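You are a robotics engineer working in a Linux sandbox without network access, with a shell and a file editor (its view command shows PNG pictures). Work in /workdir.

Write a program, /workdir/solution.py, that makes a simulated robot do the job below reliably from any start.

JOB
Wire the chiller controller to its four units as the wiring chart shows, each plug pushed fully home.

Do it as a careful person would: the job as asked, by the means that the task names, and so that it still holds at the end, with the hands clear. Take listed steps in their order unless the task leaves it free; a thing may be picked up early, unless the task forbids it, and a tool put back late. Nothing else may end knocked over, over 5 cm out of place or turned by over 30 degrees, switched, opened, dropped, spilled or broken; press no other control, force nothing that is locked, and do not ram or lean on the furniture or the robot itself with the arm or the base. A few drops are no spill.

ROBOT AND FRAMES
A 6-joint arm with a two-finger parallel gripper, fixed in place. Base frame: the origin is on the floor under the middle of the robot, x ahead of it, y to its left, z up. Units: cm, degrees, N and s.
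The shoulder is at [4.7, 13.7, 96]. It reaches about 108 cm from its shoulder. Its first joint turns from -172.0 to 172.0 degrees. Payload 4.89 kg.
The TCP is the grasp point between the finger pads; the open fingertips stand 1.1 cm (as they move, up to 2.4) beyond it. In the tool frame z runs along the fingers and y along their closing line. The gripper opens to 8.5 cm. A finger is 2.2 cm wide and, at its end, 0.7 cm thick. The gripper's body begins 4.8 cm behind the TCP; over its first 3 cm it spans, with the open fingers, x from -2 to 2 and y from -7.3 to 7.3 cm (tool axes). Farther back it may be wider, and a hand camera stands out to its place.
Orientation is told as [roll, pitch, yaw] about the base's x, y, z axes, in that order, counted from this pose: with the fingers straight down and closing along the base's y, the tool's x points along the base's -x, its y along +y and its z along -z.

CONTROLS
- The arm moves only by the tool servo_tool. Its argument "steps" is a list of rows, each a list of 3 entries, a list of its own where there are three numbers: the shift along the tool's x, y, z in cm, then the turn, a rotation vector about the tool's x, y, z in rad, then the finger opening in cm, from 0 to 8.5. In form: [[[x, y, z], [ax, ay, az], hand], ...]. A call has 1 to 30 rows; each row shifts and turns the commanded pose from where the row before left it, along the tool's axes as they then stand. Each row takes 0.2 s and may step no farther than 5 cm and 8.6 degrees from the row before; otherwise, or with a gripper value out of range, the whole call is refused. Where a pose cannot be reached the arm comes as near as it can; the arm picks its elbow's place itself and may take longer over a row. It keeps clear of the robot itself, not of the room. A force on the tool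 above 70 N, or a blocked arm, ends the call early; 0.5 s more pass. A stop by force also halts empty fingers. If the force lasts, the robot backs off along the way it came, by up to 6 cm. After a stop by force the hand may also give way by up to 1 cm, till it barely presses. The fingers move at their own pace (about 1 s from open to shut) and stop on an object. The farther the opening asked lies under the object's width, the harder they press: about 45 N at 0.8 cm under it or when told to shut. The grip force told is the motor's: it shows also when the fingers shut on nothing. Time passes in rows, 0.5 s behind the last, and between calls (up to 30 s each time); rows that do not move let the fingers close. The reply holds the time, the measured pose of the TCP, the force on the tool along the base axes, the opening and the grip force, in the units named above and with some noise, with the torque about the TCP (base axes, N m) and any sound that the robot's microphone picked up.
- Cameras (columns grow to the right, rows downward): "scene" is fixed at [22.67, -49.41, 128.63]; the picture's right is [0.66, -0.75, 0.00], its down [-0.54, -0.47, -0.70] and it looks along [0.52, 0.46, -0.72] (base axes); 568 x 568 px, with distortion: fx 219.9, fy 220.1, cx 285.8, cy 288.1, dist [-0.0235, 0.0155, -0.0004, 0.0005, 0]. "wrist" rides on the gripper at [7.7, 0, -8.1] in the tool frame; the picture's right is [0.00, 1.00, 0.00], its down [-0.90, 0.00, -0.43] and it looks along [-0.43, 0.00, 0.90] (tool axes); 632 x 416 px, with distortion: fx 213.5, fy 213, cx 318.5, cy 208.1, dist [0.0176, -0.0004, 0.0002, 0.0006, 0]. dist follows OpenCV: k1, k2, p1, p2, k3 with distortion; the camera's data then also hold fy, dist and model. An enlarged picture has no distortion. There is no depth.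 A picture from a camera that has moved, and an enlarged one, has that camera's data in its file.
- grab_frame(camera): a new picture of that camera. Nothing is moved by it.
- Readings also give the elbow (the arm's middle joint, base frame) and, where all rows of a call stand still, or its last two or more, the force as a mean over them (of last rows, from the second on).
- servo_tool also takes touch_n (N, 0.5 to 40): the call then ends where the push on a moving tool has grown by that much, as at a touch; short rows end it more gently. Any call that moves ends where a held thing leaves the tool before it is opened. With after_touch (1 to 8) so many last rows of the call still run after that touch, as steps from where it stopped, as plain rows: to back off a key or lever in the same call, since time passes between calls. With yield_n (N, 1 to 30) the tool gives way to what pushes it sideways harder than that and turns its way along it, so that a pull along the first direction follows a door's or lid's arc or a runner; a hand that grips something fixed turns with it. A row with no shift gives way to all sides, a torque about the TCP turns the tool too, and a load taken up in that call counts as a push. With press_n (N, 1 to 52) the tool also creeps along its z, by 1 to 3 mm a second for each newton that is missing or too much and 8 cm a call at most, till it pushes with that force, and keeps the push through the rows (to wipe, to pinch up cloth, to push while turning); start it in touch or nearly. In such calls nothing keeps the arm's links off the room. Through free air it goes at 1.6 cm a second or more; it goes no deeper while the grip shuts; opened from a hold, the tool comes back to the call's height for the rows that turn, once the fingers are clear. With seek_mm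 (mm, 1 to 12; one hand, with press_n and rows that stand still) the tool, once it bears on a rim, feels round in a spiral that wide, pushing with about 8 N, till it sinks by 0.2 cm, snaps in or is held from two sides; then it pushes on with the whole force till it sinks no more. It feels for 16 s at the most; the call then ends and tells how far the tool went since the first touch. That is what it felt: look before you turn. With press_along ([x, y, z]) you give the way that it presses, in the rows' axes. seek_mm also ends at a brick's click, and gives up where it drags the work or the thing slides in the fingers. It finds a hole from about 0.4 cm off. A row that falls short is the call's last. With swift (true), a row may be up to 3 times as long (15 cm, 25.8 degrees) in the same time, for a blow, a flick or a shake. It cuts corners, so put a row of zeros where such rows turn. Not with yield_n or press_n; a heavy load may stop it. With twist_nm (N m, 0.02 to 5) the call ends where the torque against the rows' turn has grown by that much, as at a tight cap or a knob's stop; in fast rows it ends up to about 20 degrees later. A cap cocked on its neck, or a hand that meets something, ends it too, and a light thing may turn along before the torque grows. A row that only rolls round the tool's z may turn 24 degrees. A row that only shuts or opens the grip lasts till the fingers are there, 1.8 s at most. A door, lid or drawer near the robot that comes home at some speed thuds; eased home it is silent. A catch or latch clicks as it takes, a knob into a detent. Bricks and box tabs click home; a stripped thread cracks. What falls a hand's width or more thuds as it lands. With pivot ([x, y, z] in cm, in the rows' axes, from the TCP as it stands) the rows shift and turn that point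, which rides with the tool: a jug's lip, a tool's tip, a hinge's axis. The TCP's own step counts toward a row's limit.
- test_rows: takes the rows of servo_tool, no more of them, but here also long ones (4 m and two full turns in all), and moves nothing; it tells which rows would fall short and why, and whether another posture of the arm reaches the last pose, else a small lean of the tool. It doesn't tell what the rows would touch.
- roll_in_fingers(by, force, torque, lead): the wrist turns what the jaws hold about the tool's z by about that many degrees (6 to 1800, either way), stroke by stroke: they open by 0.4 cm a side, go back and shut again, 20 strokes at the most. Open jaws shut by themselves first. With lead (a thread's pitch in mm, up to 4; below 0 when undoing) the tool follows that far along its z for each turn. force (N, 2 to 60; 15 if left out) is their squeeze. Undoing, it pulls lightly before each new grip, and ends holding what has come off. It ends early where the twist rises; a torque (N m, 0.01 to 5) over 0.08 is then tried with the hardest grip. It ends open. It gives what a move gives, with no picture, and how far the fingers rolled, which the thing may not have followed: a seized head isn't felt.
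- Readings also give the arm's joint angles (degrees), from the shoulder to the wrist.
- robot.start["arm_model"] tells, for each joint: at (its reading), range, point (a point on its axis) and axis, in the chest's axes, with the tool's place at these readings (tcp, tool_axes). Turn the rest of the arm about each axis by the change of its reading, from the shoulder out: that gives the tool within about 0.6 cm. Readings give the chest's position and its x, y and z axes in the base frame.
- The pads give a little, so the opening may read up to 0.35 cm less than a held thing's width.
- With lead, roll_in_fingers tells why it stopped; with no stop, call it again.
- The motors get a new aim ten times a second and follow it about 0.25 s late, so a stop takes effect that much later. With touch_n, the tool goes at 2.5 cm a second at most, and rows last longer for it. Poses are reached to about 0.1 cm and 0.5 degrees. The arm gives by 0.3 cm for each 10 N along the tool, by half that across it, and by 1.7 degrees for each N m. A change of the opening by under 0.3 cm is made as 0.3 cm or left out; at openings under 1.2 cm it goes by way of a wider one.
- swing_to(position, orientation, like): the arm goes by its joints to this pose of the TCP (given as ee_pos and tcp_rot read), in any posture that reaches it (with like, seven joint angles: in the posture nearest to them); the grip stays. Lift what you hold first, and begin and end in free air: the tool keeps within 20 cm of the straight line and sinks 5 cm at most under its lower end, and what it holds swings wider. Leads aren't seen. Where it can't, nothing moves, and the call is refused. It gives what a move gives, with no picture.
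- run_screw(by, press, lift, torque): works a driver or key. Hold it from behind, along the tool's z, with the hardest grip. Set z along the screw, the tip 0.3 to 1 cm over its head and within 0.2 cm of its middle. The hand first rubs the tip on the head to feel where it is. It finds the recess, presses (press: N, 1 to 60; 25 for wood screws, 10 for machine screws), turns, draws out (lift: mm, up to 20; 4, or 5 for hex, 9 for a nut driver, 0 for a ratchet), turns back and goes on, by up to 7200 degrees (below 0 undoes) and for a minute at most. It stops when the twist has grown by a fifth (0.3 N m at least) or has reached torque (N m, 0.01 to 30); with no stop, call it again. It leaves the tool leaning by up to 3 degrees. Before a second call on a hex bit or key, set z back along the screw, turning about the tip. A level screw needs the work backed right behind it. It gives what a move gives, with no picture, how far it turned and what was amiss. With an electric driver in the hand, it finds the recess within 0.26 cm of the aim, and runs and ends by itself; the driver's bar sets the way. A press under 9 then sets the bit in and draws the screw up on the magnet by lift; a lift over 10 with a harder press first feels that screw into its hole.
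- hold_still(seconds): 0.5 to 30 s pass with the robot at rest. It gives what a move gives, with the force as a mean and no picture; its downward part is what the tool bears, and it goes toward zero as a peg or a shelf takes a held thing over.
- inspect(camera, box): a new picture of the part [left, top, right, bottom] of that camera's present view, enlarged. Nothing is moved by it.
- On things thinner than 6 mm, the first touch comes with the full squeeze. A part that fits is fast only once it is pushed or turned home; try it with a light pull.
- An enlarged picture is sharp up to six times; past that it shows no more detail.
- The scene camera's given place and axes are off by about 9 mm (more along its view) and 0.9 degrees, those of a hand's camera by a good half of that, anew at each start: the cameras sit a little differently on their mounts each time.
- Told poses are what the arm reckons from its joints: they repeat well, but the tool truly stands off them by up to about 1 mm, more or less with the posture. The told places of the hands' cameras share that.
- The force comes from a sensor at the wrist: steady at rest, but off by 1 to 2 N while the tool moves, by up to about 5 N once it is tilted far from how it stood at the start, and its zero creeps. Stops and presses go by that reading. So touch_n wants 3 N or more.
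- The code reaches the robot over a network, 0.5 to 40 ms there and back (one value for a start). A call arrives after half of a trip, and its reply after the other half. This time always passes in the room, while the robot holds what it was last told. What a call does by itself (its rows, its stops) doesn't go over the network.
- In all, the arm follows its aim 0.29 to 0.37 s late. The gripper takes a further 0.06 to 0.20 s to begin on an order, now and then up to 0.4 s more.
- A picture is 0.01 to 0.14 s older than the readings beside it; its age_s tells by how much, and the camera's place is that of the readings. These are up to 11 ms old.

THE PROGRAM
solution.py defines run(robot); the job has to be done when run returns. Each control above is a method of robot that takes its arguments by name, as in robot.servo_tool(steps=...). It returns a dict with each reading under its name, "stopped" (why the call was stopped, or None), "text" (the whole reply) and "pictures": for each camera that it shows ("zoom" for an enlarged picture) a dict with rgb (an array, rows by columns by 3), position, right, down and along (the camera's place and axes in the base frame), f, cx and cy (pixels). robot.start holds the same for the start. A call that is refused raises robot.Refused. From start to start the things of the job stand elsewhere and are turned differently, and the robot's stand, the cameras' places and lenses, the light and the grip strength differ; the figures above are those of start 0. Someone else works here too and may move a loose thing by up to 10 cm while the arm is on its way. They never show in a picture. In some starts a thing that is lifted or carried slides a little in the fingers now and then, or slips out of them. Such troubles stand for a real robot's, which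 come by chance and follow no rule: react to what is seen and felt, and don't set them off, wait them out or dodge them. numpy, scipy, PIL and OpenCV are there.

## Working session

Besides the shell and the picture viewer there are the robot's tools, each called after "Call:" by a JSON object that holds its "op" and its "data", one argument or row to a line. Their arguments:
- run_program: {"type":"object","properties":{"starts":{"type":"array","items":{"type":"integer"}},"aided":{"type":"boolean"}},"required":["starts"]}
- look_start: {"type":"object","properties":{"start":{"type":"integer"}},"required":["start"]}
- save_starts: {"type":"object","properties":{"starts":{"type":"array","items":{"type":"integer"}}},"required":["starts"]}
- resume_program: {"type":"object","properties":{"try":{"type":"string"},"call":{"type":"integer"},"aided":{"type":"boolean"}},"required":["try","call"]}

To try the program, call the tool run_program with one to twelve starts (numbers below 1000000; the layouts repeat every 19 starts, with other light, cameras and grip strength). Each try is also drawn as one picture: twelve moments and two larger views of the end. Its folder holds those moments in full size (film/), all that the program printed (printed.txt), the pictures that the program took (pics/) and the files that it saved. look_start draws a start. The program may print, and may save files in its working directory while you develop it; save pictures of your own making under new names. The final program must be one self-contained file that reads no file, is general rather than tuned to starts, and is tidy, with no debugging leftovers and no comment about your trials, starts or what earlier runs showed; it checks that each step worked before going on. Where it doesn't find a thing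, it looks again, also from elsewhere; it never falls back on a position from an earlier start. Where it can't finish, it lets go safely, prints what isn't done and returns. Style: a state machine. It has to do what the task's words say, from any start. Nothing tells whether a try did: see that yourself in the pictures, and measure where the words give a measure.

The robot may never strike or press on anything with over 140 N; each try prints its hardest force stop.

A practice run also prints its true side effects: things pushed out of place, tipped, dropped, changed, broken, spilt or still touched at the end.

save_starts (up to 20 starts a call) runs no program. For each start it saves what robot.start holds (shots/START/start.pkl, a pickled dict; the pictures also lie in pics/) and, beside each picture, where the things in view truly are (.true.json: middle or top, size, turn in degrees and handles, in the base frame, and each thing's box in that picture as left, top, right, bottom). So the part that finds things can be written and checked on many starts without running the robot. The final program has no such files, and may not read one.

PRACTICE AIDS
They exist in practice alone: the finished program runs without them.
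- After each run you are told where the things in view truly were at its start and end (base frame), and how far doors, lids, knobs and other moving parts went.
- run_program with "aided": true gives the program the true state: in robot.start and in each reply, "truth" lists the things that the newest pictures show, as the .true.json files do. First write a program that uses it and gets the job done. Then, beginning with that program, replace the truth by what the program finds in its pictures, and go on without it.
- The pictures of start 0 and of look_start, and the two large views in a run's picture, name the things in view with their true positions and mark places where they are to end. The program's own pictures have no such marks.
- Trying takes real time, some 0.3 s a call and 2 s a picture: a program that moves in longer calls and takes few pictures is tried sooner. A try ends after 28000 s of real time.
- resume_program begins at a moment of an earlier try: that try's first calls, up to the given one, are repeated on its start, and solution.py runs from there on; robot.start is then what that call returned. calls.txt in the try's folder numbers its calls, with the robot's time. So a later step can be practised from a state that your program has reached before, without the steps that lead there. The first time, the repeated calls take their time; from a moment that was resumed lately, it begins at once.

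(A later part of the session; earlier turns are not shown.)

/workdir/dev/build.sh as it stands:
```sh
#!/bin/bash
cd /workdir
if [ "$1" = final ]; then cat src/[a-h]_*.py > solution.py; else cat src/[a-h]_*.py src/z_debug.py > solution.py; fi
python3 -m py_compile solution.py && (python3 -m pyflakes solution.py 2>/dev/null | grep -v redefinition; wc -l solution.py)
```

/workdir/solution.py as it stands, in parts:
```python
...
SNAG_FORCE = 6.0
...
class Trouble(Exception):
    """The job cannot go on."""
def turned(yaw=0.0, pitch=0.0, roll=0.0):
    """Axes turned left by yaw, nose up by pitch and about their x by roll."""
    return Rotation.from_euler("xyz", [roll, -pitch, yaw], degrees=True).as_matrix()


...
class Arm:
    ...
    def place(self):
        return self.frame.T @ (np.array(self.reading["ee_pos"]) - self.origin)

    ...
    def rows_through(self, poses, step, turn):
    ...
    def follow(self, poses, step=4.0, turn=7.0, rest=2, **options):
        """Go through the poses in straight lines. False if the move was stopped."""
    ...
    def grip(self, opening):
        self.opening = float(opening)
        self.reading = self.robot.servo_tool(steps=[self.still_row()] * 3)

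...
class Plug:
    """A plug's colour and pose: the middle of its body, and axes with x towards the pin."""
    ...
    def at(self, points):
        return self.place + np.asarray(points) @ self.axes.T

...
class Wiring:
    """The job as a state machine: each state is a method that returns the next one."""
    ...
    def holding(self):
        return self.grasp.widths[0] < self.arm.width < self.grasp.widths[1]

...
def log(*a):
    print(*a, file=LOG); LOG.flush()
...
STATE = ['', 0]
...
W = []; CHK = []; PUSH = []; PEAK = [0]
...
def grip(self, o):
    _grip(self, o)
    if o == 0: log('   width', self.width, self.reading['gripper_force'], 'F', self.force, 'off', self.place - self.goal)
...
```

Call:
{"op": "run_program", "data": {
  "starts": [120,121,122,123,124,125,126,127],
  "aided": true
}}

```text
start 120: the program ran to its end; ended at 21 s after 16 calls; force stops 0; side effects: none; picture: runs/020_start120/film.png
truly, at the start (base frame, cm): red lead middle [33.7, -53.1, 74.3]; red plug middle [43.0, -62.4, 74.8], turned -148.0 degrees; red plug middle [37.8, -65.5, 74.8], turned -148.0 degrees; blue lead middle [46.3, -44.6, 74.3]; blue plug middle [57.3, -51.7, 74.8], turned -136.0 degrees; blue plug middle [53.0, -55.9, 74.8], turned -136.0 degrees; yellow lead middle [64.2, -22.1, 74.5]; yellow plug middle [77.1, -23.8, 74.8], turned -111.0 degrees; yellow plug middle [75.3, -29.4, 74.9], turned -113.0 degrees; green lead middle [69.4, -25.0, 74.3]; green plug middle [74.4, -37.1, 74.8], turned -172.0 degrees; green plug middle [68.4, -37.9, 74.8], turned -170.0 degrees
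truly, at the end (base frame, cm): red lead middle [33.7, -53.1, 74.3]; red plug middle [43.0, -62.4, 74.8], turned -148.0 degrees; red plug middle [37.8, -65.5, 74.8], turned -148.0 degrees; blue lead middle [46.3, -44.6, 74.3]; blue plug middle [57.3, -51.7, 74.8], turned -136.0 degrees; blue plug middle [53.0, -55.9, 74.8], turned -136.0 degrees; yellow lead middle [64.2, -22.1, 74.5]; yellow plug middle [77.1, -23.8, 74.8], turned -111.0 degrees; yellow plug middle [75.3, -29.4, 74.9], turned -113.0 degrees; green lead middle [69.4, -25.0, 74.3]; green plug middle [74.4, -37.1, 74.8], turned -172.0 degrees; green plug middle [68.4, -37.9, 74.8], turned -170.0 degrees
K [1, 7]
dark 1 1; dark 2 2; dark 3 1; dark 4 1; dark 5 1; dark 6 1; dark 7 1; dark 8 0; Stopped: the controller wasn't found
CHECK 
PUSH 
SUMMARY filled 0 {} cpu 0

start 121: the program ran to its end; ended at 253 s after 217 calls; force stops 0; side effects: none; picture: runs/020_start121/film.png
truly, at the start (base frame, cm): red lead middle [34.6, -38.0, 74.3]; red plug middle [46.0, -44.5, 74.8], turned -133.0 degrees; red plug middle [41.9, -48.9, 74.8], turned -133.0 degrees; blue lead middle [55.9, -24.5, 74.4]; blue plug middle [64.2, -34.2, 74.8], turned -159.0 degrees; blue plug middle [58.6, -36.3, 74.8], turned -159.0 degrees; yellow lead middle [75.9, 0.1, 74.3]; yellow plug middle [88.0, -4.9, 74.8], turned -126.0 degrees; yellow plug middle [84.5, -9.8, 74.8], turned -126.0 degrees; green lead middle [49.0, -18.2, 74.3]; green plug middle [61.8, -20.6, 74.8], turned -114.0 degrees; green plug middle [59.4, -26.1, 74.8], turned -114.0 degrees
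truly, at the end (base frame, cm): red lead middle [34.6, -38.0, 74.3]; red plug middle [46.0, -44.5, 74.8], turned -133.0 degrees; red plug middle [41.9, -48.9, 74.8], turned -133.0 degrees; blue lead middle [55.9, -24.5, 74.4]; blue plug middle [64.2, -34.2, 74.8], turned -159.0 degrees; blue plug middle [58.6, -36.3, 74.8], turned -159.0 degrees; yellow lead middle [75.9, 0.1, 74.3]; yellow plug middle [88.0, -4.9, 74.8], turned -126.0 degrees; yellow plug middle [84.5, -9.8, 74.8], turned -126.0 degrees; green lead middle [49.0, -18.2, 74.3]; green plug middle [61.8, -20.6, 74.8], turned -114.0 degrees; green plug middle [59.4, -26.1, 74.8], turned -114.0 degrees; wiring chart middle [84.8, -51.2, 87.3], turned -139.0 degrees
K [1, 1]
dark 1 2; dark 2 2; calibrate 1 True []; calibrate 2 True []; find_units 1 True [[-0.06, 30.0, 3.02], [-0.04, 17.99, 3.02], [0.01, -18.01, 3.03], [0.04, -30.03, 3.03]]; find_units 2 True [[-0.04, 29.99, 3.01], [-0.02, 17.99, 3.02], [0.05, -18.02, 2.99], [0.05, -30.01, 3.0]]; find_units 3 True [[0.01, 30.01, 2.96], [-0.03, 18.0, 3.02], [0.02, -18.02, 3.03], [0.08, -30.02, 2.99]]; find_units 4 True [[-0.06, 29.99, 3.02], [-0.04, 18.0, 3.02], [0.04, -18.02, 3.01], [0.06, -30.01, 3.01]]; pair 1 [0, 1, 2, 3]; pair 1 [2, 0, 3, 1]; pair 2 [0, 1, 2, 3]; pair 2 [2, 0, 3, 1]; pair 3 [0, 1, 2, 3]; pair 3 [2, 0, 3, 1]; pair 4 [0, 1, 2, 3]; pair 4 [2, 0, 3, 1]; pair 5 [0, 1, 2, 3]; pair 5 [2, 0, 3, 1]; 
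 ['yellow', 'blue', 'green', 'red', 'blue', 'red', 'yellow', 'green']
CHECK 
PUSH 
SUMMARY filled 0 {"the ports can't be made out": 1, "the units weren't found": 3, "the chart can't be read": 4} cpu 6

start 122: the program ran to its end; ended at 262 s after 227 calls; force stops 0; side effects: none; picture: runs/020_start122/film.png
truly, at the start (base frame, cm): red lead middle [31.7, -44.6, 74.3]; red plug middle [43.6, -50.2, 74.8], turned -129.0 degrees; red plug middle [39.8, -54.9, 74.8], turned -129.0 degrees; blue lead middle [53.5, -29.9, 74.3]; blue plug middle [63.4, -38.4, 74.8], turned -144.0 degrees; blue plug middle [58.6, -41.9, 74.8], turned -144.0 degrees; yellow lead middle [68.7, -11.7, 74.3]; yellow plug middle [77.6, -21.3, 74.8], turned -150.0 degrees; yellow plug middle [72.4, -24.3, 74.8], turned -150.0 degrees; green lead middle [64.4, -30.0, 74.3]; green plug middle [75.6, -36.6, 74.8], turned -134.0 degrees; green plug middle [71.4, -40.9, 74.8], turned -134.0 degrees
truly, at the end (base frame, cm): red lead middle [31.7, -44.6, 74.3]; red plug middle [43.6, -50.2, 74.8], turned -129.0 degrees; red plug middle [39.8, -54.9, 74.8], turned -129.0 degrees; blue lead middle [53.5, -29.9, 74.3]; blue plug middle [63.4, -38.4, 74.8], turned -144.0 degrees; blue plug middle [58.6, -41.9, 74.8], turned -144.0 degrees; yellow lead middle [68.7, -11.7, 74.3]; yellow plug middle [77.6, -21.3, 74.8], turned -150.0 degrees; yellow plug middle [72.4, -24.3, 74.8], turned -150.0 degrees; green lead middle [64.4, -30.0, 74.3]; green plug middle [75.6, -36.6, 74.8], turned -134.0 degrees; green plug middle [71.4, -40.9, 74.8], turned -134.0 degrees; wiring chart middle [85.0, -65.0, 87.3], turned -141.0 degrees
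K [1, 6]
dark 1 2; dark 2 1; dark 3 1; dark 4 2; dark 5 1; dark 6 2; dark 7 2; calibrate 1 True []; calibrate 2 True []; find_units 1 True [[0.07, 29.99, 3.02], [0.02, 18.01, 3.02], [-0.04, -17.99, 3.0], [-0.08, -30.0, 3.01]]; find_units 2 True [[0.06, 30.01, 3.02], [0.05, 18.0, 3.0], [-0.05, -17.99, 3.01], [-0.05, -29.99, 2.97]]; find_units 3 True [[0.03, 30.0, 3.03], [-0.0, 18.0, 3.04], [-0.05, -18.01, 3.03], [-0.06, -29.99, 2.99]]; find_units 4 True [[0.04, 30.0, 3.04], [0.03, 18.01, 3.01], [-0.04, -17.99, 3.01], [-0.1, -30.0, 3.01]]; pair 1 [0, 1, 2, 3]; pair 1 [2, 0, 3, 1]; pair 2 [0, 1, 2, 3]; pair 2 [2, 0, 3, 1]; pair 3 [0, 1, 2, 3]; pair 3 [2, 0, 3, 1]; pair 4 [0, 1, 2, 3]; pair 4 [2, 0, 3, 1]; pair 5 [0, 1, 2, 3]; pair 5 [2, 0, 3, 1]; 
 ['yellow', 'blue', 'green', 'red', 'blue', 'red', 'yellow', 'green']
CHECK 
PUSH 
SUMMARY filled 0 {"the ports can't be made out": 1, "the units weren't found": 3, "the chart can't be read": 4} cpu 7

start 123: the program ran to its end; ended at 254 s after 217 calls; force stops 0; side effects: none; picture: runs/020_start123/film.png
truly, at the start (base frame, cm): red lead middle [30.5, -47.0, 74.3]; red plug middle [42.9, -51.4, 74.8], turned -123.0 degrees; red plug middle [39.6, -56.5, 74.8], turned -123.0 degrees; blue lead middle [48.7, -23.3, 74.3]; blue plug middle [58.8, -31.6, 74.8], turned -143.0 degrees; blue plug middle [54.0, -35.2, 74.8], turned -143.0 degrees; yellow lead middle [79.8, -13.1, 74.3]; yellow plug middle [85.9, -24.7, 74.8], turned -166.0 degrees; yellow plug middle [80.1, -26.2, 74.8], turned -166.0 degrees; green lead middle [69.3, -20.9, 74.3]; green plug middle [76.5, -31.8, 74.8], turned -160.0 degrees; green plug middle [70.9, -33.8, 74.8], turned -160.0 degrees
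truly, at the end (base frame, cm): red lead middle [30.5, -47.0, 74.3]; red plug middle [42.9, -51.4, 74.8], turned -123.0 degrees; red plug middle [39.6, -56.5, 74.8], turned -123.0 degrees; blue lead middle [48.7, -23.3, 74.3]; blue plug middle [58.8, -31.6, 74.8], turned -143.0 degrees; blue plug middle [54.0, -35.2, 74.8], turned -143.0 degrees; yellow lead middle [79.8, -13.1, 74.3]; yellow plug middle [85.9, -24.7, 74.8], turned -166.0 degrees; yellow plug middle [80.1, -26.2, 74.8], turned -166.0 degrees; green lead middle [69.3, -20.9, 74.3]; green plug middle [76.5, -31.8, 74.8], turned -160.0 degrees; green plug middle [70.9, -33.8, 74.8], turned -160.0 degrees; wiring chart middle [82.0, -58.6, 87.3], turned -140.0 degrees
K [1, 1]
dark 1 1; dark 2 1; calibrate 1 True []; calibrate 2 True []; find_units 1 True [[0.02, 30.0, 3.0], [0.03, 18.0, 3.0], [-0.03, -18.0, 3.01], [-0.07, -30.0, 3.0]]; find_units 2 True [[0.07, 29.98, 2.99], [0.01, 18.0, 3.02], [-0.06, -18.0, 3.03], [-0.07, -30.02, 3.0]]; find_units 3 True [[0.08, 29.99, 2.99], [0.02, 18.02, 2.98], [-0.01, -17.99, 3.0], [-0.06, -30.0, 3.01]]; find_units 4 True [[0.04, 30.01, 3.01], [0.04, 18.0, 2.98], [-0.06, -18.01, 3.03], [-0.05, -30.01, 3.0]]; pair 1 [0, 1, 2, 3]; pair 1 [2, 0, 3, 1]; pair 2 [0, 1, 2, 3]; pair 2 [2, 0, 3, 1]; pair 3 [0, 1, 2, 3]; pair 3 [2, 0, 3, 1]; pair 4 [0, 1, 2, 3]; pair 4 [2, 0, 3, 1]; pair 5 [0, 1, 2, 3]; pair 5 [2, 0, 3, 1]; 
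 ['yellow', 'blue', 'green', 'red', 'blue', 'red', 'yellow', 'green']
CHECK 
PUSH 
SUMMARY filled 0 {"the ports can't be made out": 1, "the units weren't found": 3, "the chart can't be read": 4} cpu 6

start 124: the program ran to its end; ended at 30 s after 21 calls; force stops 0; side effects: none; picture: runs/020_start124/film.png
truly, at the start (base frame, cm): red lead middle [45.0, -34.0, 74.3]; red plug middle [53.8, -43.7, 74.8], turned -150.0 degrees; red plug middle [48.6, -46.6, 74.8], turned -152.0 degrees; blue lead middle [50.7, -27.7, 74.4]; blue plug middle [64.1, -29.1, 74.8], turned -109.0 degrees; blue plug middle [61.4, -34.4, 74.8], turned -106.0 degrees; yellow lead middle [63.3, 1.8, 74.3]; yellow plug middle [72.5, -7.4, 74.8], turned -148.0 degrees; yellow plug middle [67.4, -10.6, 74.8], turned -148.0 degrees; green lead middle [66.0, -12.9, 74.3]; green plug middle [77.0, -20.8, 74.8], turned -163.0 degrees; green plug middle [71.3, -22.5, 74.8], turned -163.0 degrees
truly, at the end (base frame, cm): red lead middle [45.0, -34.0, 74.3]; blue lead middle [50.7, -27.7, 74.4]; blue plug middle [64.1, -29.1, 74.8], turned -109.0 degrees; blue plug middle [61.4, -34.4, 74.8], turned -106.0 degrees; yellow lead middle [63.3, 1.8, 74.3]; yellow plug middle [72.5, -7.4, 74.8], turned -148.0 degrees; yellow plug middle [67.4, -10.6, 74.8], turned -148.0 degrees; green lead middle [66.0, -12.9, 74.3]; green plug middle [77.0, -20.8, 74.8], turned -163.0 degrees; green plug middle [71.3, -22.5, 74.8], turned -163.0 degrees; new impeller middle [100.7, 29.4, 75.4], turned -135.0 degrees; scrap tray middle [112.5, 15.5, 75.5], turned -135.0 degrees; fan motor middle [124.9, 37.8, 80.6], turned -135.0 degrees
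K [1, 7]
dark 1 2; dark 2 2; dark 3 1; dark 4 1; dark 5 1; dark 6 2; dark 7 2; dark 8 2; Stopped: the controller wasn't found
CHECK 
PUSH 
SUMMARY filled 0 {} cpu 1

start 125: the program ran to its end; ended at 264 s after 227 calls; force stops 0; side effects: none; picture: runs/020_start125/film.png
truly, at the start (base frame, cm): red lead middle [41.2, -31.4, 74.3]; red plug middle [52.5, -38.1, 74.8], turned -134.0 degrees; red plug middle [48.3, -42.4, 74.8], turned -134.0 degrees; blue lead middle [56.5, -11.2, 74.3]; blue plug middle [63.8, -22.1, 74.8], turned -160.0 degrees; blue plug middle [58.2, -24.2, 74.8], turned -160.0 degrees; yellow lead middle [68.6, 3.6, 74.3]; yellow plug middle [80.7, -1.5, 74.8], turned -126.0 degrees; yellow plug middle [77.2, -6.3, 74.8], turned -126.0 degrees; green lead middle [66.1, -6.4, 74.3]; green plug middle [74.9, -16.1, 74.8], turned -151.0 degrees; green plug middle [69.7, -19.0, 74.8], turned -151.0 degrees; wiring chart middle [93.1, -38.7, 87.3], turned -134.0 degrees
truly, at the end (base frame, cm): red lead middle [41.2, -31.4, 74.3]; red plug middle [52.5, -38.1, 74.8], turned -134.0 degrees; red plug middle [48.3, -42.4, 74.8], turned -134.0 degrees; blue lead middle [56.5, -11.2, 74.3]; blue plug middle [63.8, -22.1, 74.8], turned -160.0 degrees; blue plug middle [58.2, -24.2, 74.8], turned -160.0 degrees; yellow lead middle [68.6, 3.6, 74.3]; yellow plug middle [80.7, -1.5, 74.8], turned -126.0 degrees; yellow plug middle [77.2, -6.3, 74.8], turned -126.0 degrees; green lead middle [66.1, -6.4, 74.3]; green plug middle [74.9, -16.1, 74.8], turned -151.0 degrees; green plug middle [69.7, -19.0, 74.8], turned -151.0 degrees; wiring chart middle [93.1, -38.7, 87.3], turned -134.0 degrees
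K [1, 6]
dark 1 2; dark 2 1; dark 3 1; dark 4 1; dark 5 2; dark 6 1; dark 7 1; calibrate 1 True []; calibrate 2 True []; find_units 1 True [[0.04, 30.01, 2.99], [0.03, 18.01, 2.99], [0.05, -18.01, 2.97], [-0.01, -29.99, 3.01]]; find_units 2 True [[0.06, 30.01, 2.98], [0.06, 18.01, 2.97], [-0.01, -18.0, 3.01], [0.02, -30.0, 2.99]]; find_units 3 True [[0.06, 30.01, 2.95], [-0.0, 18.01, 3.02], [0.03, -17.99, 2.98], [0.03, -30.01, 2.97]]; find_units 4 True [[0.03, 30.01, 3.01], [0.03, 18.02, 2.99], [0.04, -17.99, 2.98], [0.05, -30.0, 2.98]]; pair 1 [0, 1, 2, 3]; pair 1 [2, 0, 3, 1]; pair 2 [0, 1, 2, 3]; pair 2 [2, 0, 3, 1]; pair 3 [0, 1, 2, 3]; pair 3 [2, 0, 3, 1]; pair 4 [0, 1, 2, 3]; pair 4 [2, 0, 3, 1]; pair 5 [0, 1, 2, 3]; pair 5 [2, 0, 3, 1]; 
 ['yellow', 'blue', 'green', 'red', 'blue', 'red', 'yellow', 'green']
CHECK 
PUSH 
SUMMARY filled 0 {"the ports can't be made out": 1, "the units weren't found": 3, "the chart can't be read": 4} cpu 6

start 126: the program ran to its end; ended at 276 s after 225 calls; force stops 0; side effects: none; picture: runs/020_start126/film.png
truly, at the start (base frame, cm): red lead middle [34.8, -34.9, 74.3]; red plug middle [47.9, -34.0, 74.8], turned -99.0 degrees; red plug middle [46.9, -39.9, 74.8], turned -99.0 degrees; blue lead middle [55.9, -16.1, 74.3]; blue plug middle [64.0, -26.4, 74.8], turned -155.0 degrees; blue plug middle [58.5, -28.9, 74.8], turned -155.0 degrees; yellow lead middle [72.7, 4.0, 74.3]; yellow plug middle [81.6, -5.7, 74.8], turned -151.0 degrees; yellow plug middle [76.3, -8.6, 74.8], turned -151.0 degrees; green lead middle [68.6, -11.5, 74.3]; green plug middle [78.1, -20.5, 74.8], turned -147.0 degrees; green plug middle [73.0, -23.8, 74.8], turned -147.0 degrees
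truly, at the end (base frame, cm): red lead middle [34.8, -34.9, 74.3]; red plug middle [47.9, -34.0, 74.8], turned -99.0 degrees; red plug middle [46.9, -39.9, 74.8], turned -99.0 degrees; blue lead middle [55.9, -16.1, 74.3]; blue plug middle [64.0, -26.4, 74.8], turned -155.0 degrees; blue plug middle [58.5, -28.9, 74.8], turned -155.0 degrees; yellow lead middle [72.7, 4.0, 74.3]; yellow plug middle [81.6, -5.7, 74.8], turned -151.0 degrees; yellow plug middle [76.3, -8.6, 74.8], turned -151.0 degrees; green lead middle [68.6, -11.5, 74.3]; green plug middle [78.1, -20.5, 74.8], turned -147.0 degrees; green plug middle [73.0, -23.8, 74.8], turned -147.0 degrees; wiring chart middle [90.1, -45.5, 87.3], turned -142.0 degrees
K [1, 5]
dark 1 2; dark 2 1; dark 3 1; dark 4 2; dark 5 3; dark 6 2; calibrate 1 True []; calibrate 2 True []; find_units 1 True [[0.03, 30.02, 3.0], [-0.01, 18.01, 3.01], [-0.02, -17.99, 3.0], [-0.0, -30.0, 2.99]]; find_units 2 True [[0.03, 30.02, 3.02], [0.02, 18.01, 3.0], [0.02, -17.99, 2.96], [-0.01, -30.0, 2.97]]; find_units 3 True [[0.01, 30.02, 3.0], [-0.02, 18.02, 3.03], [0.0, -18.01, 3.0], [-0.04, -30.01, 3.01]]; find_units 4 True [[-0.03, 30.02, 3.03], [0.02, 18.02, 2.99], [-0.04, -18.01, 3.0], [-0.02, -30.01, 2.98]]; pair 1 [0, 1, 2, 3]; pair 1 [2, 0, 3, 1]; pair 2 [0, 1, 2, 3]; pair 2 [2, 0, 3, 1]; pair 3 [0, 1, 2, 3]; pair 3 [2, 0, 3, 1]; pair 4 [0, 1, 2, 3]; pair 4 [2, 0, 3, 1]; pair 5 [0, 1, 2, 3]; pair 5 [2, 0, 3, 1]; 
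 ['yellow', 'blue', 'green', 'red', 'blue', 'red', 'yellow', 'green']
CHECK 
PUSH 
SUMMARY filled 0 {"the ports can't be made out": 1, "the units weren't found": 3, "the chart can't be read": 4} cpu 7

start 127: the program ran to its end; ended at 265 s after 222 calls; force stops 0; side effects: none; picture: runs/020_start127/film.png
truly, at the start (base frame, cm): red lead middle [53.5, -32.6, 74.3]; red plug middle [62.3, -42.3, 74.8], turned -151.0 degrees; red plug middle [57.0, -45.2, 74.8], turned -151.0 degrees; blue lead middle [61.1, -21.4, 74.3]; blue plug middle [73.6, -25.3, 74.8], turned -121.0 degrees; blue plug middle [70.6, -30.5, 74.8], turned -121.0 degrees; yellow lead middle [77.1, -1.4, 74.4]; yellow plug middle [88.0, -6.9, 74.8], turned -128.0 degrees; yellow plug middle [85.8, -12.0, 74.8], turned -132.0 degrees; green lead middle [73.0, -3.3, 74.4]; green plug middle [80.2, -14.6, 74.8], turned -168.0 degrees; green plug middle [74.1, -16.0, 74.8], turned -152.0 degrees
truly, at the end (base frame, cm): red lead middle [53.5, -32.6, 74.3]; red plug middle [62.3, -42.3, 74.8], turned -151.0 degrees; red plug middle [57.0, -45.2, 74.8], turned -151.0 degrees; blue lead middle [61.1, -21.4, 74.3]; blue plug middle [73.6, -25.3, 74.8], turned -121.0 degrees; blue plug middle [70.6, -30.5, 74.8], turned -121.0 degrees; yellow lead middle [77.1, -1.4, 74.4]; yellow plug middle [88.0, -6.9, 74.8], turned -128.0 degrees; yellow plug middle [85.8, -12.0, 74.8], turned -132.0 degrees; green lead middle [73.0, -3.3, 74.4]; green plug middle [80.2, -14.6, 74.8], turned -168.0 degrees; green plug middle [74.1, -16.0, 74.8], turned -152.0 degrees; wiring chart middle [97.0, -44.6, 87.3], turned -128.0 degrees
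K [1, 3]
dark 1 1; dark 2 1; dark 3 2; dark 4 1; calibrate 1 True []; calibrate 2 True []; find_units 1 True [[0.0, 30.0, 2.98], [0.02, 18.0, 2.98], [-0.01, -17.99, 3.02], [0.01, -30.01, 2.99]]; find_units 2 True [[-0.01, 29.99, 2.99], [0.02, 18.0, 2.98], [0.02, -17.99, 3.0], [0.03, -30.0, 2.97]]; find_units 3 True [[-0.02, 29.99, 3.0], [0.0, 18.01, 2.98], [0.0, -17.99, 3.01], [0.05, -30.0, 2.98]]; find_units 4 True [[0.0, 30.02, 2.96], [-0.0, 18.01, 2.99], [-0.01, -18.0, 3.01], [-0.01, -29.99, 3.03]]; pair 1 [0, 1, 2, 3]; pair 1 [2, 0, 3, 1]; pair 2 [0, 1, 2, 3]; pair 2 [2, 0, 3, 1]; pair 3 [0, 1, 2, 3]; pair 3 [2, 0, 3, 1]; pair 4 [0, 1, 2, 3]; pair 4 [2, 0, 3, 1]; pair 5 [0, 1, 2, 3]; pair 5 [2, 0, 3, 1]; 
 ['yellow', 'blue', 'green', 'red', 'blue', 'red', 'yellow', 'green']
CHECK 
PUSH 
SUMMARY filled 0 {"the ports can't be made out": 1, "the units weren't found": 3, "the chart can't be read": 4} cpu 7
```

```bash
cd /workdir && cat > dev/inject_b.py <<'EOF'


RNG = [None]; DROPS = [0]
_along = Wiring.carry_along
def carry_along(self, poses, then):
    rng, arm = RNG[0], self.arm
    u = rng.random()
    if u < 0.14 and DROPS[0] < 3:
        DROPS[0] += 1
        rows = arm.rows_through(poses, 1.0, 4.0)
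        cut = int(rng.integers(3, len(rows)))
        part = [(p, a) for _, p, a in rows[:cut]]
        if arm.follow(part, step=1.01, turn=4.01, touch_n=SNAG_FORCE):
            arm.grip(3.0); arm.grip(0)
            print('DROP', STATE[0], STATE[1], arm.place.round(0), 'w', arm.width, end='; ')
            log('   DROP', arm.place)
            return self.lost_plug if not self.holding() else self.give_up_plug
    elif u < 0.35 and type(self.grasp) is Grasp and STATE[0] != 'hoist':
        d = rng.uniform(-1, 1, 3) * [0.5, 0, 0.3]; p = rng.uniform(-10, 10)
        self.held = Plug(self.held.colour, self.held.at(d), self.held.axes @ turned(0, p))
        print('SLIDE', STATE[1], d.round(2), round(p), end='; ')
        log('   SLIDE', d, p)
    return _along(self, poses, then)
Wiring.carry_along = carry_along
_run = run
def run(robot):
    RNG[0] = np.random.default_rng(int(robot.start['pictures']['wrist']['rgb'].sum()))
    _run(robot)
EOF
dev/build.sh && cat dev/inject_b.py >> solution.py && python3 -m py_compile solution.py
```

```text
1704 solution.py
```

Call:
{"op": "run_program", "data": {
  "starts": [128,129,130,131,132,133,134,135,136,137],
  "aided": true
}}

```text
start 128: the program ran to its end; ended at 1474 s after 573 calls; force stops 0; side effects: none; picture: runs/021_start128/film.png
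truly, at the start (base frame, cm): red lead middle [39.4, -39.5, 74.3]; red plug middle [46.5, -50.5, 74.8], turned -161.0 degrees; red plug middle [40.8, -52.5, 74.8], turned -161.0 degrees; blue lead middle [56.5, -26.3, 74.3]; blue plug middle [62.6, -37.9, 74.8], turned -165.0 degrees; blue plug middle [56.8, -39.4, 74.8], turned -165.0 degrees; yellow lead middle [65.9, -18.9, 74.6]; yellow plug middle [78.2, -19.6, 74.8], turned -106.0 degrees; yellow plug middle [78.1, -25.1, 74.8], turned -114.0 degrees; green lead middle [64.4, -22.1, 74.6]; green plug middle [74.1, -30.7, 74.8], turned -150.0 degrees; green plug middle [69.1, -34.3, 74.8], turned -139.0 degrees
truly, at the end (base frame, cm): red lead middle [64.1, -28.4, 76.1]; red plug middle [62.5, -44.9, 76.9], turned -136.0 degrees; red plug middle [79.9, -27.6, 77.0], turned 14.0 degrees; blue lead middle [72.8, -23.5, 75.6]; blue plug middle [68.7, -38.7, 77.0], turned -135.0 degrees; blue plug middle [88.3, -19.1, 77.0], turned -135.0 degrees; yellow lead middle [55.3, -36.4, 75.1]; yellow plug middle [71.8, -35.6, 77.0], turned -135.0 degrees; yellow plug middle [54.4, -53.0, 77.0], turned -135.0 degrees; green lead middle [48.3, -44.5, 75.9]; green plug middle [45.9, -61.5, 77.0], turned 45.0 degrees; green plug middle [65.5, -41.8, 77.1], turned 119.0 degrees; wiring chart middle [82.1, -60.4, 87.3], turned -130.0 degrees
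DROP carry 44 [-8. -8.  5.] w 0.0; DROP hoist 61 [-6. 36. 49.] w 0.0; SLIDE 106 [-0.41 -0.    0.3 ] 7; SLIDE 127 [ 0.25  0.   -0.17] 9; CHECK 0.00/1.0 -0.01/0.7 0.01/1.0 0.01/0.8 -0.05/0.7 -0.05/0.9 0.01/1.0 0.02/1.0
PUSH 13 19 25 12 16 23 28 23
SUMMARY filled 8 {'the plugs keep slipping out of the fingers': 2, "the plugs can't be laid clear": 1} cpu 39

start 129: the program ran to its end; ended at 1454 s after 605 calls; force stops 0; side effects: none; picture: runs/021_start129/film.png
truly, at the start (base frame, cm): red lead middle [38.3, -43.3, 74.3]; red plug middle [45.4, -54.3, 74.8], turned -161.0 degrees; red plug middle [39.7, -56.3, 74.8], turned -161.0 degrees; blue lead middle [44.0, -35.2, 74.4]; blue plug middle [55.0, -41.7, 74.9], turned -135.0 degrees; blue plug middle [51.2, -46.3, 74.8], turned -134.0 degrees; yellow lead middle [71.9, -5.2, 74.3]; yellow plug middle [79.5, -15.8, 74.8], turned -157.0 degrees; yellow plug middle [74.0, -18.1, 74.8], turned -157.0 degrees; green lead middle [52.4, -32.3, 74.5]; green plug middle [65.3, -35.4, 74.8], turned -117.0 degrees; green plug middle [62.2, -40.6, 74.8], turned -118.0 degrees
truly, at the end (base frame, cm): red lead middle [61.0, -32.2, 75.6]; red plug middle [58.9, -48.5, 76.9], turned -135.0 degrees; red plug middle [76.3, -31.1, 77.0], turned 4.0 degrees; blue lead middle [67.4, -25.1, 75.5]; blue plug middle [84.8, -22.6, 77.0], turned -135.0 degrees; blue plug middle [65.2, -42.2, 76.9], turned -135.0 degrees; yellow lead middle [51.5, -40.0, 75.4]; yellow plug middle [68.2, -39.2, 77.0], turned -134.0 degrees; yellow plug middle [50.9, -56.5, 77.0], turned -135.0 degrees; green lead middle [45.0, -48.5, 76.0]; green plug middle [42.4, -65.0, 77.0], turned -59.0 degrees; green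 plug middle [62.0, -45.4, 77.0], turned -135.0 degrees; wiring chart middle [81.5, -59.5, 87.3], turned -132.0 degrees; cracked impeller middle [119.2, -17.4, 75.4], turned -135.0 degrees; scrap tray middle [109.0, 4.9, 75.5], turned -135.0 degrees
DROP hoist 39 [-13. -29.  20.] w 0.0; SLIDE 65 [ 0.1  -0.    0.01] 2; DROP hoist 75 [-8. 29. 36.] w 0.0; SLIDE 91 [ 0.21 -0.   -0.11] -2; DROP carry 101 [-10. -14.  13.] w 0.0; SLIDE 140 [ 0.3  -0.    0.05] -1; CHECK 0.02/1.0 0.03/1.0 -0.04/0.9 -0.00/1.0 -0.07/0.9 -0.04/1.0 0.01/0.8 -0.01/1.0
PUSH 15 12 13 16 17 19 14 24
SUMMARY filled 8 {"the plugs can't be laid clear": 2, 'the plugs keep slipping out of the fingers': 3} cpu 42

start 130: the program ran to its end; ended at 1091 s after 483 calls; force stops 0; side effects: none; picture: runs/021_start130/film.png
truly, at the start (base frame, cm): red lead middle [36.5, -42.3, 74.3]; red plug middle [49.6, -43.5, 74.8], turned -109.0 degrees; red plug middle [47.7, -49.2, 74.8], turned -109.0 degrees; blue lead middle [51.0, -21.7, 74.3]; blue plug middle [64.1, -21.8, 74.8], turned -104.0 degrees; blue plug middle [62.7, -27.6, 74.8], turned -104.0 degrees; yellow lead middle [77.8, 4.0, 74.3]; yellow plug middle [84.6, -7.1, 74.8], turned -162.0 degrees; yellow plug middle [78.9, -9.0, 74.8], turned -162.0 degrees; green lead middle [70.6, -5.1, 74.3]; green plug middle [77.0, -16.5, 74.8], turned -164.0 degrees; green plug middle [71.2, -18.1, 74.8], turned -164.0 degrees
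truly, at the end (base frame, cm): red lead middle [68.3, -19.5, 75.3]; red plug middle [66.0, -34.3, 77.0], turned -135.0 degrees; red plug middle [83.4, -17.0, 77.0], turned -135.0 degrees; blue lead middle [74.5, -10.9, 75.5]; blue plug middle [91.9, -8.5, 77.0], turned -135.0 degrees; blue plug middle [72.2, -28.1, 77.0], turned -136.0 degrees; yellow lead middle [58.7, -25.8, 75.3]; yellow plug middle [75.3, -25.0, 77.0], turned -134.0 degrees; yellow plug middle [57.9, -42.4, 77.0], turned -135.0 degrees; green lead middle [52.1, -34.3, 76.1]; green plug middle [49.5, -50.9, 77.0], turned 103.0 degrees; green plug middle [69.1, -31.3, 77.0], turned -135.0 degrees; wiring chart middle [94.3, -41.5, 87.3], turned -131.0 degrees; cracked impeller middle [126.3, -3.3, 75.4], turned -135.0 degrees; scrap tray middle [116.0, 19.0, 75.5], turned -135.0 degrees
DROP lay_out 10 [-5. 36. 46.] w 0.0; SLIDE 47 [ 0.09 -0.   -0.06] 9; SLIDE 57 [-0.15 -0.    0.29] -1; DROP hoist 88 [-12.  36.  11.] w 0.0; DROP carry 106 [-10.  26.  10.] w 0.0; CHECK 0.01/1.0 -0.03/1.0 -0.01/1.0 0.02/1.0 0.00/1.0 -0.05/1.0 0.01/1.0 -0.01/1.0
PUSH 18 20 16 16 14 25 14 19
SUMMARY filled 8 {'the plugs keep slipping out of the fingers': 3, "the plugs can't be laid clear": 1} cpu 31

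start 131: the program ran to its end; ended at 1275 s after 537 calls; force stops 0; side effects: none; picture: runs/021_start131/film.png
truly, at the start (base frame, cm): red lead middle [35.3, -36.7, 74.3]; red plug middle [42.4, -47.7, 74.8], turned -161.0 degrees; red plug middle [36.7, -49.7, 74.8], turned -161.0 degrees; blue lead middle [42.1, -24.3, 74.3]; blue plug middle [54.7, -27.9, 74.8], turned -119.0 degrees; blue plug middle [51.8, -33.1, 74.8], turned -119.0 degrees; yellow lead middle [60.8, -1.7, 74.3]; yellow plug middle [72.7, -7.0, 74.8], turned -127.0 degrees; yellow plug middle [69.0, -11.8, 74.8], turned -127.0 degrees; green lead middle [60.1, -18.4, 74.3]; green plug middle [73.0, -19.9, 74.8], turned -110.0 degrees; green plug middle [71.0, -25.5, 74.8], turned -110.0 degrees
truly, at the end (base frame, cm): red lead middle [60.5, -25.0, 76.1]; red plug middle [59.0, -41.4, 77.0], turned -136.0 degrees; red plug middle [76.3, -24.0, 77.0], turned -18.0 degrees; blue lead middle [67.4, -18.0, 75.6]; blue plug middle [84.8, -15.6, 77.0], turned -135.0 degrees; blue plug middle [65.1, -35.2, 77.1], turned -135.0 degrees; yellow lead middle [51.6, -32.9, 75.5]; yellow plug middle [68.3, -32.1, 77.0], turned -149.0 degrees; green lead middle [46.8, -42.5, 76.2]; green plug middle [62.0, -38.3, 77.0], turned 44.0 degrees; cracked impeller middle [119.2, -10.3, 75.4], turned -135.0 degrees; scrap tray middle [109.0, 11.9, 75.5], turned -135.0 degrees
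DROP hoist 17 [-13.  26.  28.] w 0.0; DROP lay_out 25 [-8. 11. 53.] w 0.0; DROP carry 51 [ -9. -12.   6.] w 0.0; SLIDE 58 [-0.05  0.   -0.  ] 5; SLIDE 69 [ 0.27 -0.    0.17] -8; SLIDE 108 [-0.5   0.   -0.27] 8; SLIDE 119 [ 0.48 -0.   -0.05] -2; SLIDE 129 [0.3 0.  0.2] -2; CHECK 0.06/1.0 0.03/1.0 -0.02/1.0 -0.01/0.7 -0.01/1.0 0.02/0.7 0.03/0.7 0.01/1.0
PUSH 23 17 18 24 18 15 18 23
SUMMARY filled 8 {'the plugs keep slipping out of the fingers': 3, "the plugs can't be laid clear": 1} cpu 36

start 132: the program ran to its end; ended at 1139 s after 512 calls; force stops 0; side effects: none; picture: runs/021_start132/film.png
truly, at the start (base frame, cm): red lead middle [43.0, -39.3, 74.3]; red plug middle [56.1, -39.2, 74.8], turned -103.0 degrees; red plug middle [54.8, -45.1, 74.8], turned -103.0 degrees; blue lead middle [64.6, -13.8, 74.3]; blue plug middle [72.5, -24.2, 74.8], turned -156.0 degrees; blue plug middle [67.0, -26.7, 74.8], turned -156.0 degrees; yellow lead middle [81.7, -3.4, 74.3]; yellow plug middle [93.3, -11.0, 74.8], turned -129.0 degrees; yellow plug middle [87.6, -14.0, 74.8], turned -131.0 degrees; green lead middle [74.1, -7.7, 74.3]; green plug middle [83.2, -16.9, 74.8], turned -145.0 degrees; green plug middle [78.4, -20.2, 74.8], turned -150.0 degrees
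truly, at the end (base frame, cm): red lead middle [73.8, -17.8, 75.3]; red plug middle [90.5, -17.0, 77.0], turned -135.0 degrees; red plug middle [73.1, -34.3, 77.0], turned -135.0 degrees; blue lead middle [82.3, -11.1, 76.2]; blue plug middle [79.3, -28.1, 77.0], turned -136.0 degrees; blue plug middle [99.0, -8.5, 77.0], turned 91.0 degrees; yellow lead middle [67.5, -27.5, 75.4]; yellow plug middle [65.0, -42.4, 77.0], turned -135.0 degrees; yellow plug middle [82.4, -25.0, 77.0], turned -134.0 degrees; green lead middle [59.0, -33.6, 75.5]; green plug middle [76.2, -31.3, 77.0], turned -134.0 degrees; green plug middle [56.5, -50.9, 77.0], turned -135.0 degrees; wiring chart middle [95.4, -47.3, 87.3], turned -131.0 degrees
DROP carry 36 [-8. -6.  5.] w 0.0; DROP carry 85 [ -8. -30.   9.] w 0.0; DROP carry 113 [-10.  26.   8.] w 0.0; CHECK -0.00/1.0 0.03/1.0 0.01/1.0 0.00/1.0 -0.00/1.0 0.01/1.0 0.03/1.0 0.03/1.0
PUSH 11 24 16 19 17 24 12 17
SUMMARY filled 8 {'the plugs keep slipping out of the fingers': 3} cpu 35

start 133: the program ran to its end; ended at 1311 s after 543 calls; force stops 0; side effects: none; picture: runs/021_start133/film.png
truly, at the start (base frame, cm): red lead middle [27.8, -38.6, 74.3]; red plug middle [40.5, -42.1, 74.8], turned -119.0 degrees; red plug middle [37.6, -47.4, 74.8], turned -119.0 degrees; blue lead middle [41.8, -26.9, 74.3]; blue plug middle [54.0, -31.5, 74.8], turned -124.0 degrees; blue plug middle [50.7, -36.5, 74.8], turned -124.0 degrees; yellow lead middle [65.1, -4.3, 74.3]; yellow plug middle [73.7, -14.1, 74.8], turned -152.0 degrees; yellow plug middle [68.4, -17.0, 74.8], turned -152.0 degrees; green lead middle [54.2, -14.8, 74.3]; green plug middle [63.9, -23.6, 74.8], turned -145.0 degrees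; green plug middle [58.9, -27.0, 74.8], turned -145.0 degrees
truly, at the end (base frame, cm): red lead middle [56.0, -21.4, 75.3]; red plug middle [72.8, -20.5, 77.0], turned -134.0 degrees; red plug middle [55.4, -37.9, 77.0], turned -135.0 degrees; blue lead middle [63.8, -14.6, 75.7]; blue plug middle [81.3, -12.0, 77.0], turned -135.0 degrees; blue plug middle [61.6, -31.6, 77.0], turned -135.0 degrees; yellow lead middle [48.3, -29.1, 75.5]; yellow plug middle [47.4, -45.9, 77.0], turned 44.0 degrees; yellow plug middle [64.7, -28.6, 77.0], turned 46.0 degrees; green lead middle [41.4, -37.0, 75.5]; green plug middle [58.5, -34.8, 77.0], turned -135.0 degrees; green plug middle [38.9, -54.4, 77.0], turned -135.0 degrees; wiring chart middle [78.3, -48.7, 87.3], turned -132.0 degrees; cracked impeller middle [115.7, -6.8, 75.4], turned -135.0 degrees; scrap tray middle [105.4, 15.5, 75.5], turned -135.0 degrees
SLIDE 18 [0.03 0.   0.3 ] -4; DROP carry 102 [-10. -24.  11.] w 0.0; SLIDE 120 [-0.19 -0.   -0.27] -6; SLIDE 130 [ 0.19  0.   -0.14] -3; CHECK 0.06/1.0 0.06/1.0 0.01/1.0 0.02/1.0 -0.01/1.0 0.03/1.0 0.03/1.0 0.02/1.0
PUSH 11 14 16 21 16 11 16 16
SUMMARY filled 8 {'the plugs keep slipping out of the fingers': 1} cpu 35

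start 134: the program ran to its end; ended at 1312 s after 567 calls; force stops 0; side effects: none; picture: runs/021_start134/film.png
truly, at the start (base frame, cm): red lead middle [48.7, -38.1, 74.3]; red plug middle [54.1, -50.1, 74.8], turned -169.0 degrees; red plug middle [48.2, -51.2, 74.8], turned -169.0 degrees; blue lead middle [58.6, -27.6, 74.5]; blue plug middle [66.5, -38.0, 74.8], turned -157.0 degrees; blue plug middle [60.9, -40.4, 74.8], turned -151.0 degrees; yellow lead middle [72.6, -20.1, 74.3]; yellow plug middle [85.7, -20.8, 74.8], turned -106.0 degrees; yellow plug middle [84.0, -26.6, 74.8], turned -106.0 degrees; green lead middle [58.8, -25.4, 74.5]; green plug middle [71.9, -24.8, 74.8], turned -101.0 degrees; green plug middle [70.7, -30.6, 74.9], turned -100.0 degrees
truly, at the end (base frame, cm): red lead middle [70.2, -21.4, 75.3]; red plug middle [86.9, -20.5, 77.0], turned -134.0 degrees; red plug middle [69.6, -37.8, 77.0], turned -136.0 degrees; blue lead middle [78.6, -14.5, 76.3]; blue plug middle [75.8, -31.6, 77.0], turned -136.0 degrees; blue plug middle [95.4, -12.0, 77.0], turned 125.0 degrees; yellow lead middle [62.5, -30.3, 76.3]; yellow plug middle [61.5, -45.9, 77.0], turned 124.0 degrees; yellow plug middle [78.9, -28.6, 77.0], turned -134.0 degrees; green lead middle [57.3, -38.8, 75.7]; green plug middle [53.0, -54.4, 77.0], turned -135.0 degrees; green plug middle [72.6, -34.8, 77.0], turned -134.0 degrees; cracked impeller middle [129.9, -6.8, 75.4], turned -135.0 degrees
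DROP hoist 25 [-8. 17. 13.] w 0.0; DROP lay_out 33 [-9. 28. 53.] w 0.0; SLIDE 51 [-0.01  0.    0.15] 5; SLIDE 62 [-0.14 -0.    0.01] 3; DROP hoist 103 [-6. 26. 51.] w 0.0; SLIDE 122 [ 0.09  0.   -0.2 ] -9; CHECK 0.06/1.0 0.09/0.9 0.04/1.0 0.08/1.0 0.06/1.0 0.05/1.0 0.07/1.0 0.08/1.0
PUSH 17 17 18 25 23 13 20 13
SUMMARY filled 8 {"the plugs can't be laid clear": 4, 'the plugs keep slipping out of the fingers': 3, "the fingers don't get to a plug": 1} cpu 39

start 135: the program ran to its end; ended at 1267 s after 540 calls; force stops 0; side effects: none; picture: runs/021_start135/film.png
truly, at the start (base frame, cm): red lead middle [40.7, -28.9, 74.3]; red plug middle [45.1, -41.3, 74.8], turned -173.0 degrees; red plug middle [39.1, -41.9, 74.8], turned -174.0 degrees; blue lead middle [44.1, -42.2, 74.3]; blue plug middle [57.3, -42.3, 74.8], turned -105.0 degrees; blue plug middle [55.7, -48.1, 74.8], turned -105.0 degrees; yellow lead middle [66.9, -12.3, 74.3]; yellow plug middle [79.9, -12.8, 74.8], turned -105.0 degrees; yellow plug middle [78.3, -18.6, 74.8], turned -105.0 degrees; green lead middle [58.7, -28.1, 74.3]; green plug middle [68.6, -36.7, 74.8], turned -144.0 degrees; green plug middle [63.7, -40.1, 74.8], turned -144.0 degrees
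truly, at the end (base frame, cm): red lead middle [63.1, -28.5, 75.2]; red plug middle [79.9, -27.6, 77.0], turned -135.0 degrees; red plug middle [62.5, -44.9, 77.0], turned -136.0 degrees; blue lead middle [72.8, -23.5, 76.0]; blue plug middle [68.7, -38.7, 77.0], turned 139.0 degrees; blue plug middle [88.4, -19.1, 77.0], turned -135.0 degrees; yellow lead middle [55.4, -37.3, 76.2]; yellow plug middle [54.4, -53.0, 77.0], turned -107.0 degrees; yellow plug middle [71.8, -35.6, 77.0], turned -135.0 degrees; green lead middle [50.3, -46.1, 75.4]; green plug middle [45.9, -61.5, 77.0], turned -135.0 degrees; green plug middle [65.6, -41.9, 77.0], turned -135.0 degrees; cracked impeller middle [122.8, -13.9, 75.4], turned -135.0 degrees; wiring chart middle [81.6, -61.1, 87.3], turned -128.0 degrees; scrap tray middle [112.5, 8.4, 75.5], turned -135.0 degrees
DROP hoist 9 [-16. -19.  25.] w 0.0; DROP lay_out 25 [ -3. -32.  53.] w 0.0; DROP lay_out 72 [-5. 29. 53.] w 0.0; CHECK 0.03/1.0 -0.04/0.7 -0.01/1.0 -0.00/1.0 -0.02/0.7 0.01/1.0 0.02/1.0 -0.03/1.0
PUSH 24 16 15 14 11 15 19 13
SUMMARY filled 8 {'the plugs keep slipping out of the fingers': 3, "the plugs can't be laid clear": 2, "the fingers don't get to a plug": 1} cpu 37

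start 136: the program ran to its end; ended at 1368 s after 577 calls; force stops 0; side effects: none; picture: runs/021_start136/film.png
truly, at the start (base frame, cm): red lead middle [38.2, -45.8, 74.3]; red plug middle [51.2, -46.6, 74.8], turned -107.0 degrees; red plug middle [49.5, -52.3, 74.8], turned -107.0 degrees; blue lead middle [66.0, -21.4, 74.6]; blue plug middle [74.5, -31.8, 74.9], turned -149.0 degrees; blue plug middle [68.7, -33.8, 74.8], turned -150.0 degrees; yellow lead middle [74.8, -7.8, 74.3]; yellow plug middle [87.3, -11.7, 74.8], turned -120.0 degrees; yellow plug middle [84.3, -16.9, 74.8], turned -120.0 degrees; green lead middle [68.9, -19.7, 74.4]; green plug middle [81.5, -22.9, 74.8], turned -122.0 degrees; green plug middle [78.9, -28.1, 74.8], turned -118.0 degrees
truly, at the end (base frame, cm): red lead middle [73.6, -25.2, 75.7]; red plug middle [90.5, -24.0, 77.0], turned -121.0 degrees; red plug middle [73.1, -41.4, 77.0], turned -171.0 degrees; blue lead middle [82.3, -18.1, 76.2]; blue plug middle [79.3, -35.2, 77.0], turned -136.0 degrees; blue plug middle [99.0, -15.6, 77.0], turned -52.0 degrees; yellow lead middle [65.9, -32.8, 75.3]; yellow plug middle [82.4, -32.1, 77.0], turned 117.0 degrees; yellow plug middle [65.0, -49.5, 77.0], turned -136.0 degrees; green lead middle [59.1, -41.2, 76.2]; green plug middle [56.5, -58.0, 77.0], turned -54.0 degrees; green plug middle [76.2, -38.3, 76.9], turned -134.0 degrees; wiring chart middle [95.4, -52.9, 87.3], turned -138.0 degrees
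DROP lay_out 37 [ -3. -15.  53.] w 0.0; DROP lay_out 66 [-9. -6. 53.] w 0.0; SLIDE 82 [-0.45 -0.   -0.29] 7; SLIDE 124 [-0.03 -0.    0.01] 9; DROP carry 134 [-10.  26.   9.] w 0.0; SLIDE 141 [-0.34 -0.    0.25] 8; CHECK 0.05/1.0 0.03/1.0 0.02/0.7 0.02/0.9 0.03/1.0 -0.00/0.7 0.04/1.0 0.04/1.0
PUSH 22 22 10 22 13 23 22 14
SUMMARY filled 8 {"the plugs can't be laid clear": 3, "a plug can't be gripped": 1, 'the plugs keep slipping out of the fingers': 3} cpu 41

start 137: the program ran to its end; ended at 1060 s after 465 calls; force stops 0; side effects: none; picture: runs/021_start137/film.png
truly, at the start (base frame, cm): red lead middle [42.7, -27.2, 74.3]; red plug middle [49.0, -38.7, 74.8], turned -164.0 degrees; red plug middle [43.2, -40.3, 74.8], turned -164.0 degrees; blue lead middle [54.5, -24.2, 74.3]; blue plug middle [66.7, -29.0, 74.8], turned -125.0 degrees; blue plug middle [63.3, -33.9, 74.8], turned -125.0 degrees; yellow lead middle [65.0, -0.2, 74.3]; yellow plug middle [77.6, -3.6, 74.8], turned -118.0 degrees; yellow plug middle [74.8, -8.9, 74.8], turned -118.0 degrees; green lead middle [69.2, -11.4, 74.3]; green plug middle [79.9, -19.5, 74.8], turned -149.0 degrees; green plug middle [74.7, -22.7, 74.8], turned -149.0 degrees
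truly, at the end (base frame, cm): red lead middle [68.5, -19.4, 75.3]; red plug middle [66.0, -34.3, 77.0], turned -135.0 degrees; red plug middle [83.4, -17.0, 77.0], turned -134.0 degrees; blue lead middle [74.5, -10.9, 75.5]; blue plug middle [91.9, -8.5, 77.0], turned -135.0 degrees; blue plug middle [72.3, -28.1, 77.0], turned -135.0 degrees; yellow lead middle [58.8, -25.8, 75.3]; yellow plug middle [75.3, -25.0, 77.0], turned -134.0 degrees; yellow plug middle [58.0, -42.4, 77.0], turned -135.0 degrees; green lead middle [52.2, -34.4, 76.2]; green plug middle [49.5, -50.9, 77.0], turned 123.0 degrees; green plug middle [69.1, -31.2, 77.0], turned -134.0 degrees; wiring chart middle [87.1, -46.9, 87.3], turned -143.0 degrees; cracked impeller middle [126.3, -3.2, 75.4], turned -135.0 degrees
DROP hoist 17 [-9.  9. 12.] w 0.0; SLIDE 54 [ 0.03  0.   -0.24] -8; SLIDE 75 [-0.49 -0.   -0.18] 8; CHECK 0.06/0.7 -0.01/1.0 0.03/1.0 0.01/1.0 0.00/1.0 0.01/1.0 -0.01/1.0 0.01/1.0
PUSH 16 19 14 25 18 16 19 16
SUMMARY filled 8 {'the plugs keep slipping out of the fingers': 1} cpu 30
```

```bash
cd /workdir && cat > dev/inject_c.py <<'EOF'


_run = run
def run(robot):
    h = int(robot.start['pictures']['wrist']['rgb'].sum())
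    name = ['lay_out', 'aim', 'push_home', 'hoist'][h % 4]
    def boom(self):
        raise Trouble('forced in ' + name)
    boom.__name__ = name
    setattr(Wiring, name, boom)
    _run(robot)
    print('end', W[0].arm.place, W[0].arm.width, W[0].held)
EOF
dev/build.sh && cat dev/inject_c.py >> solution.py && python3 -m py_compile solution.py
```

```text
1704 solution.py
```

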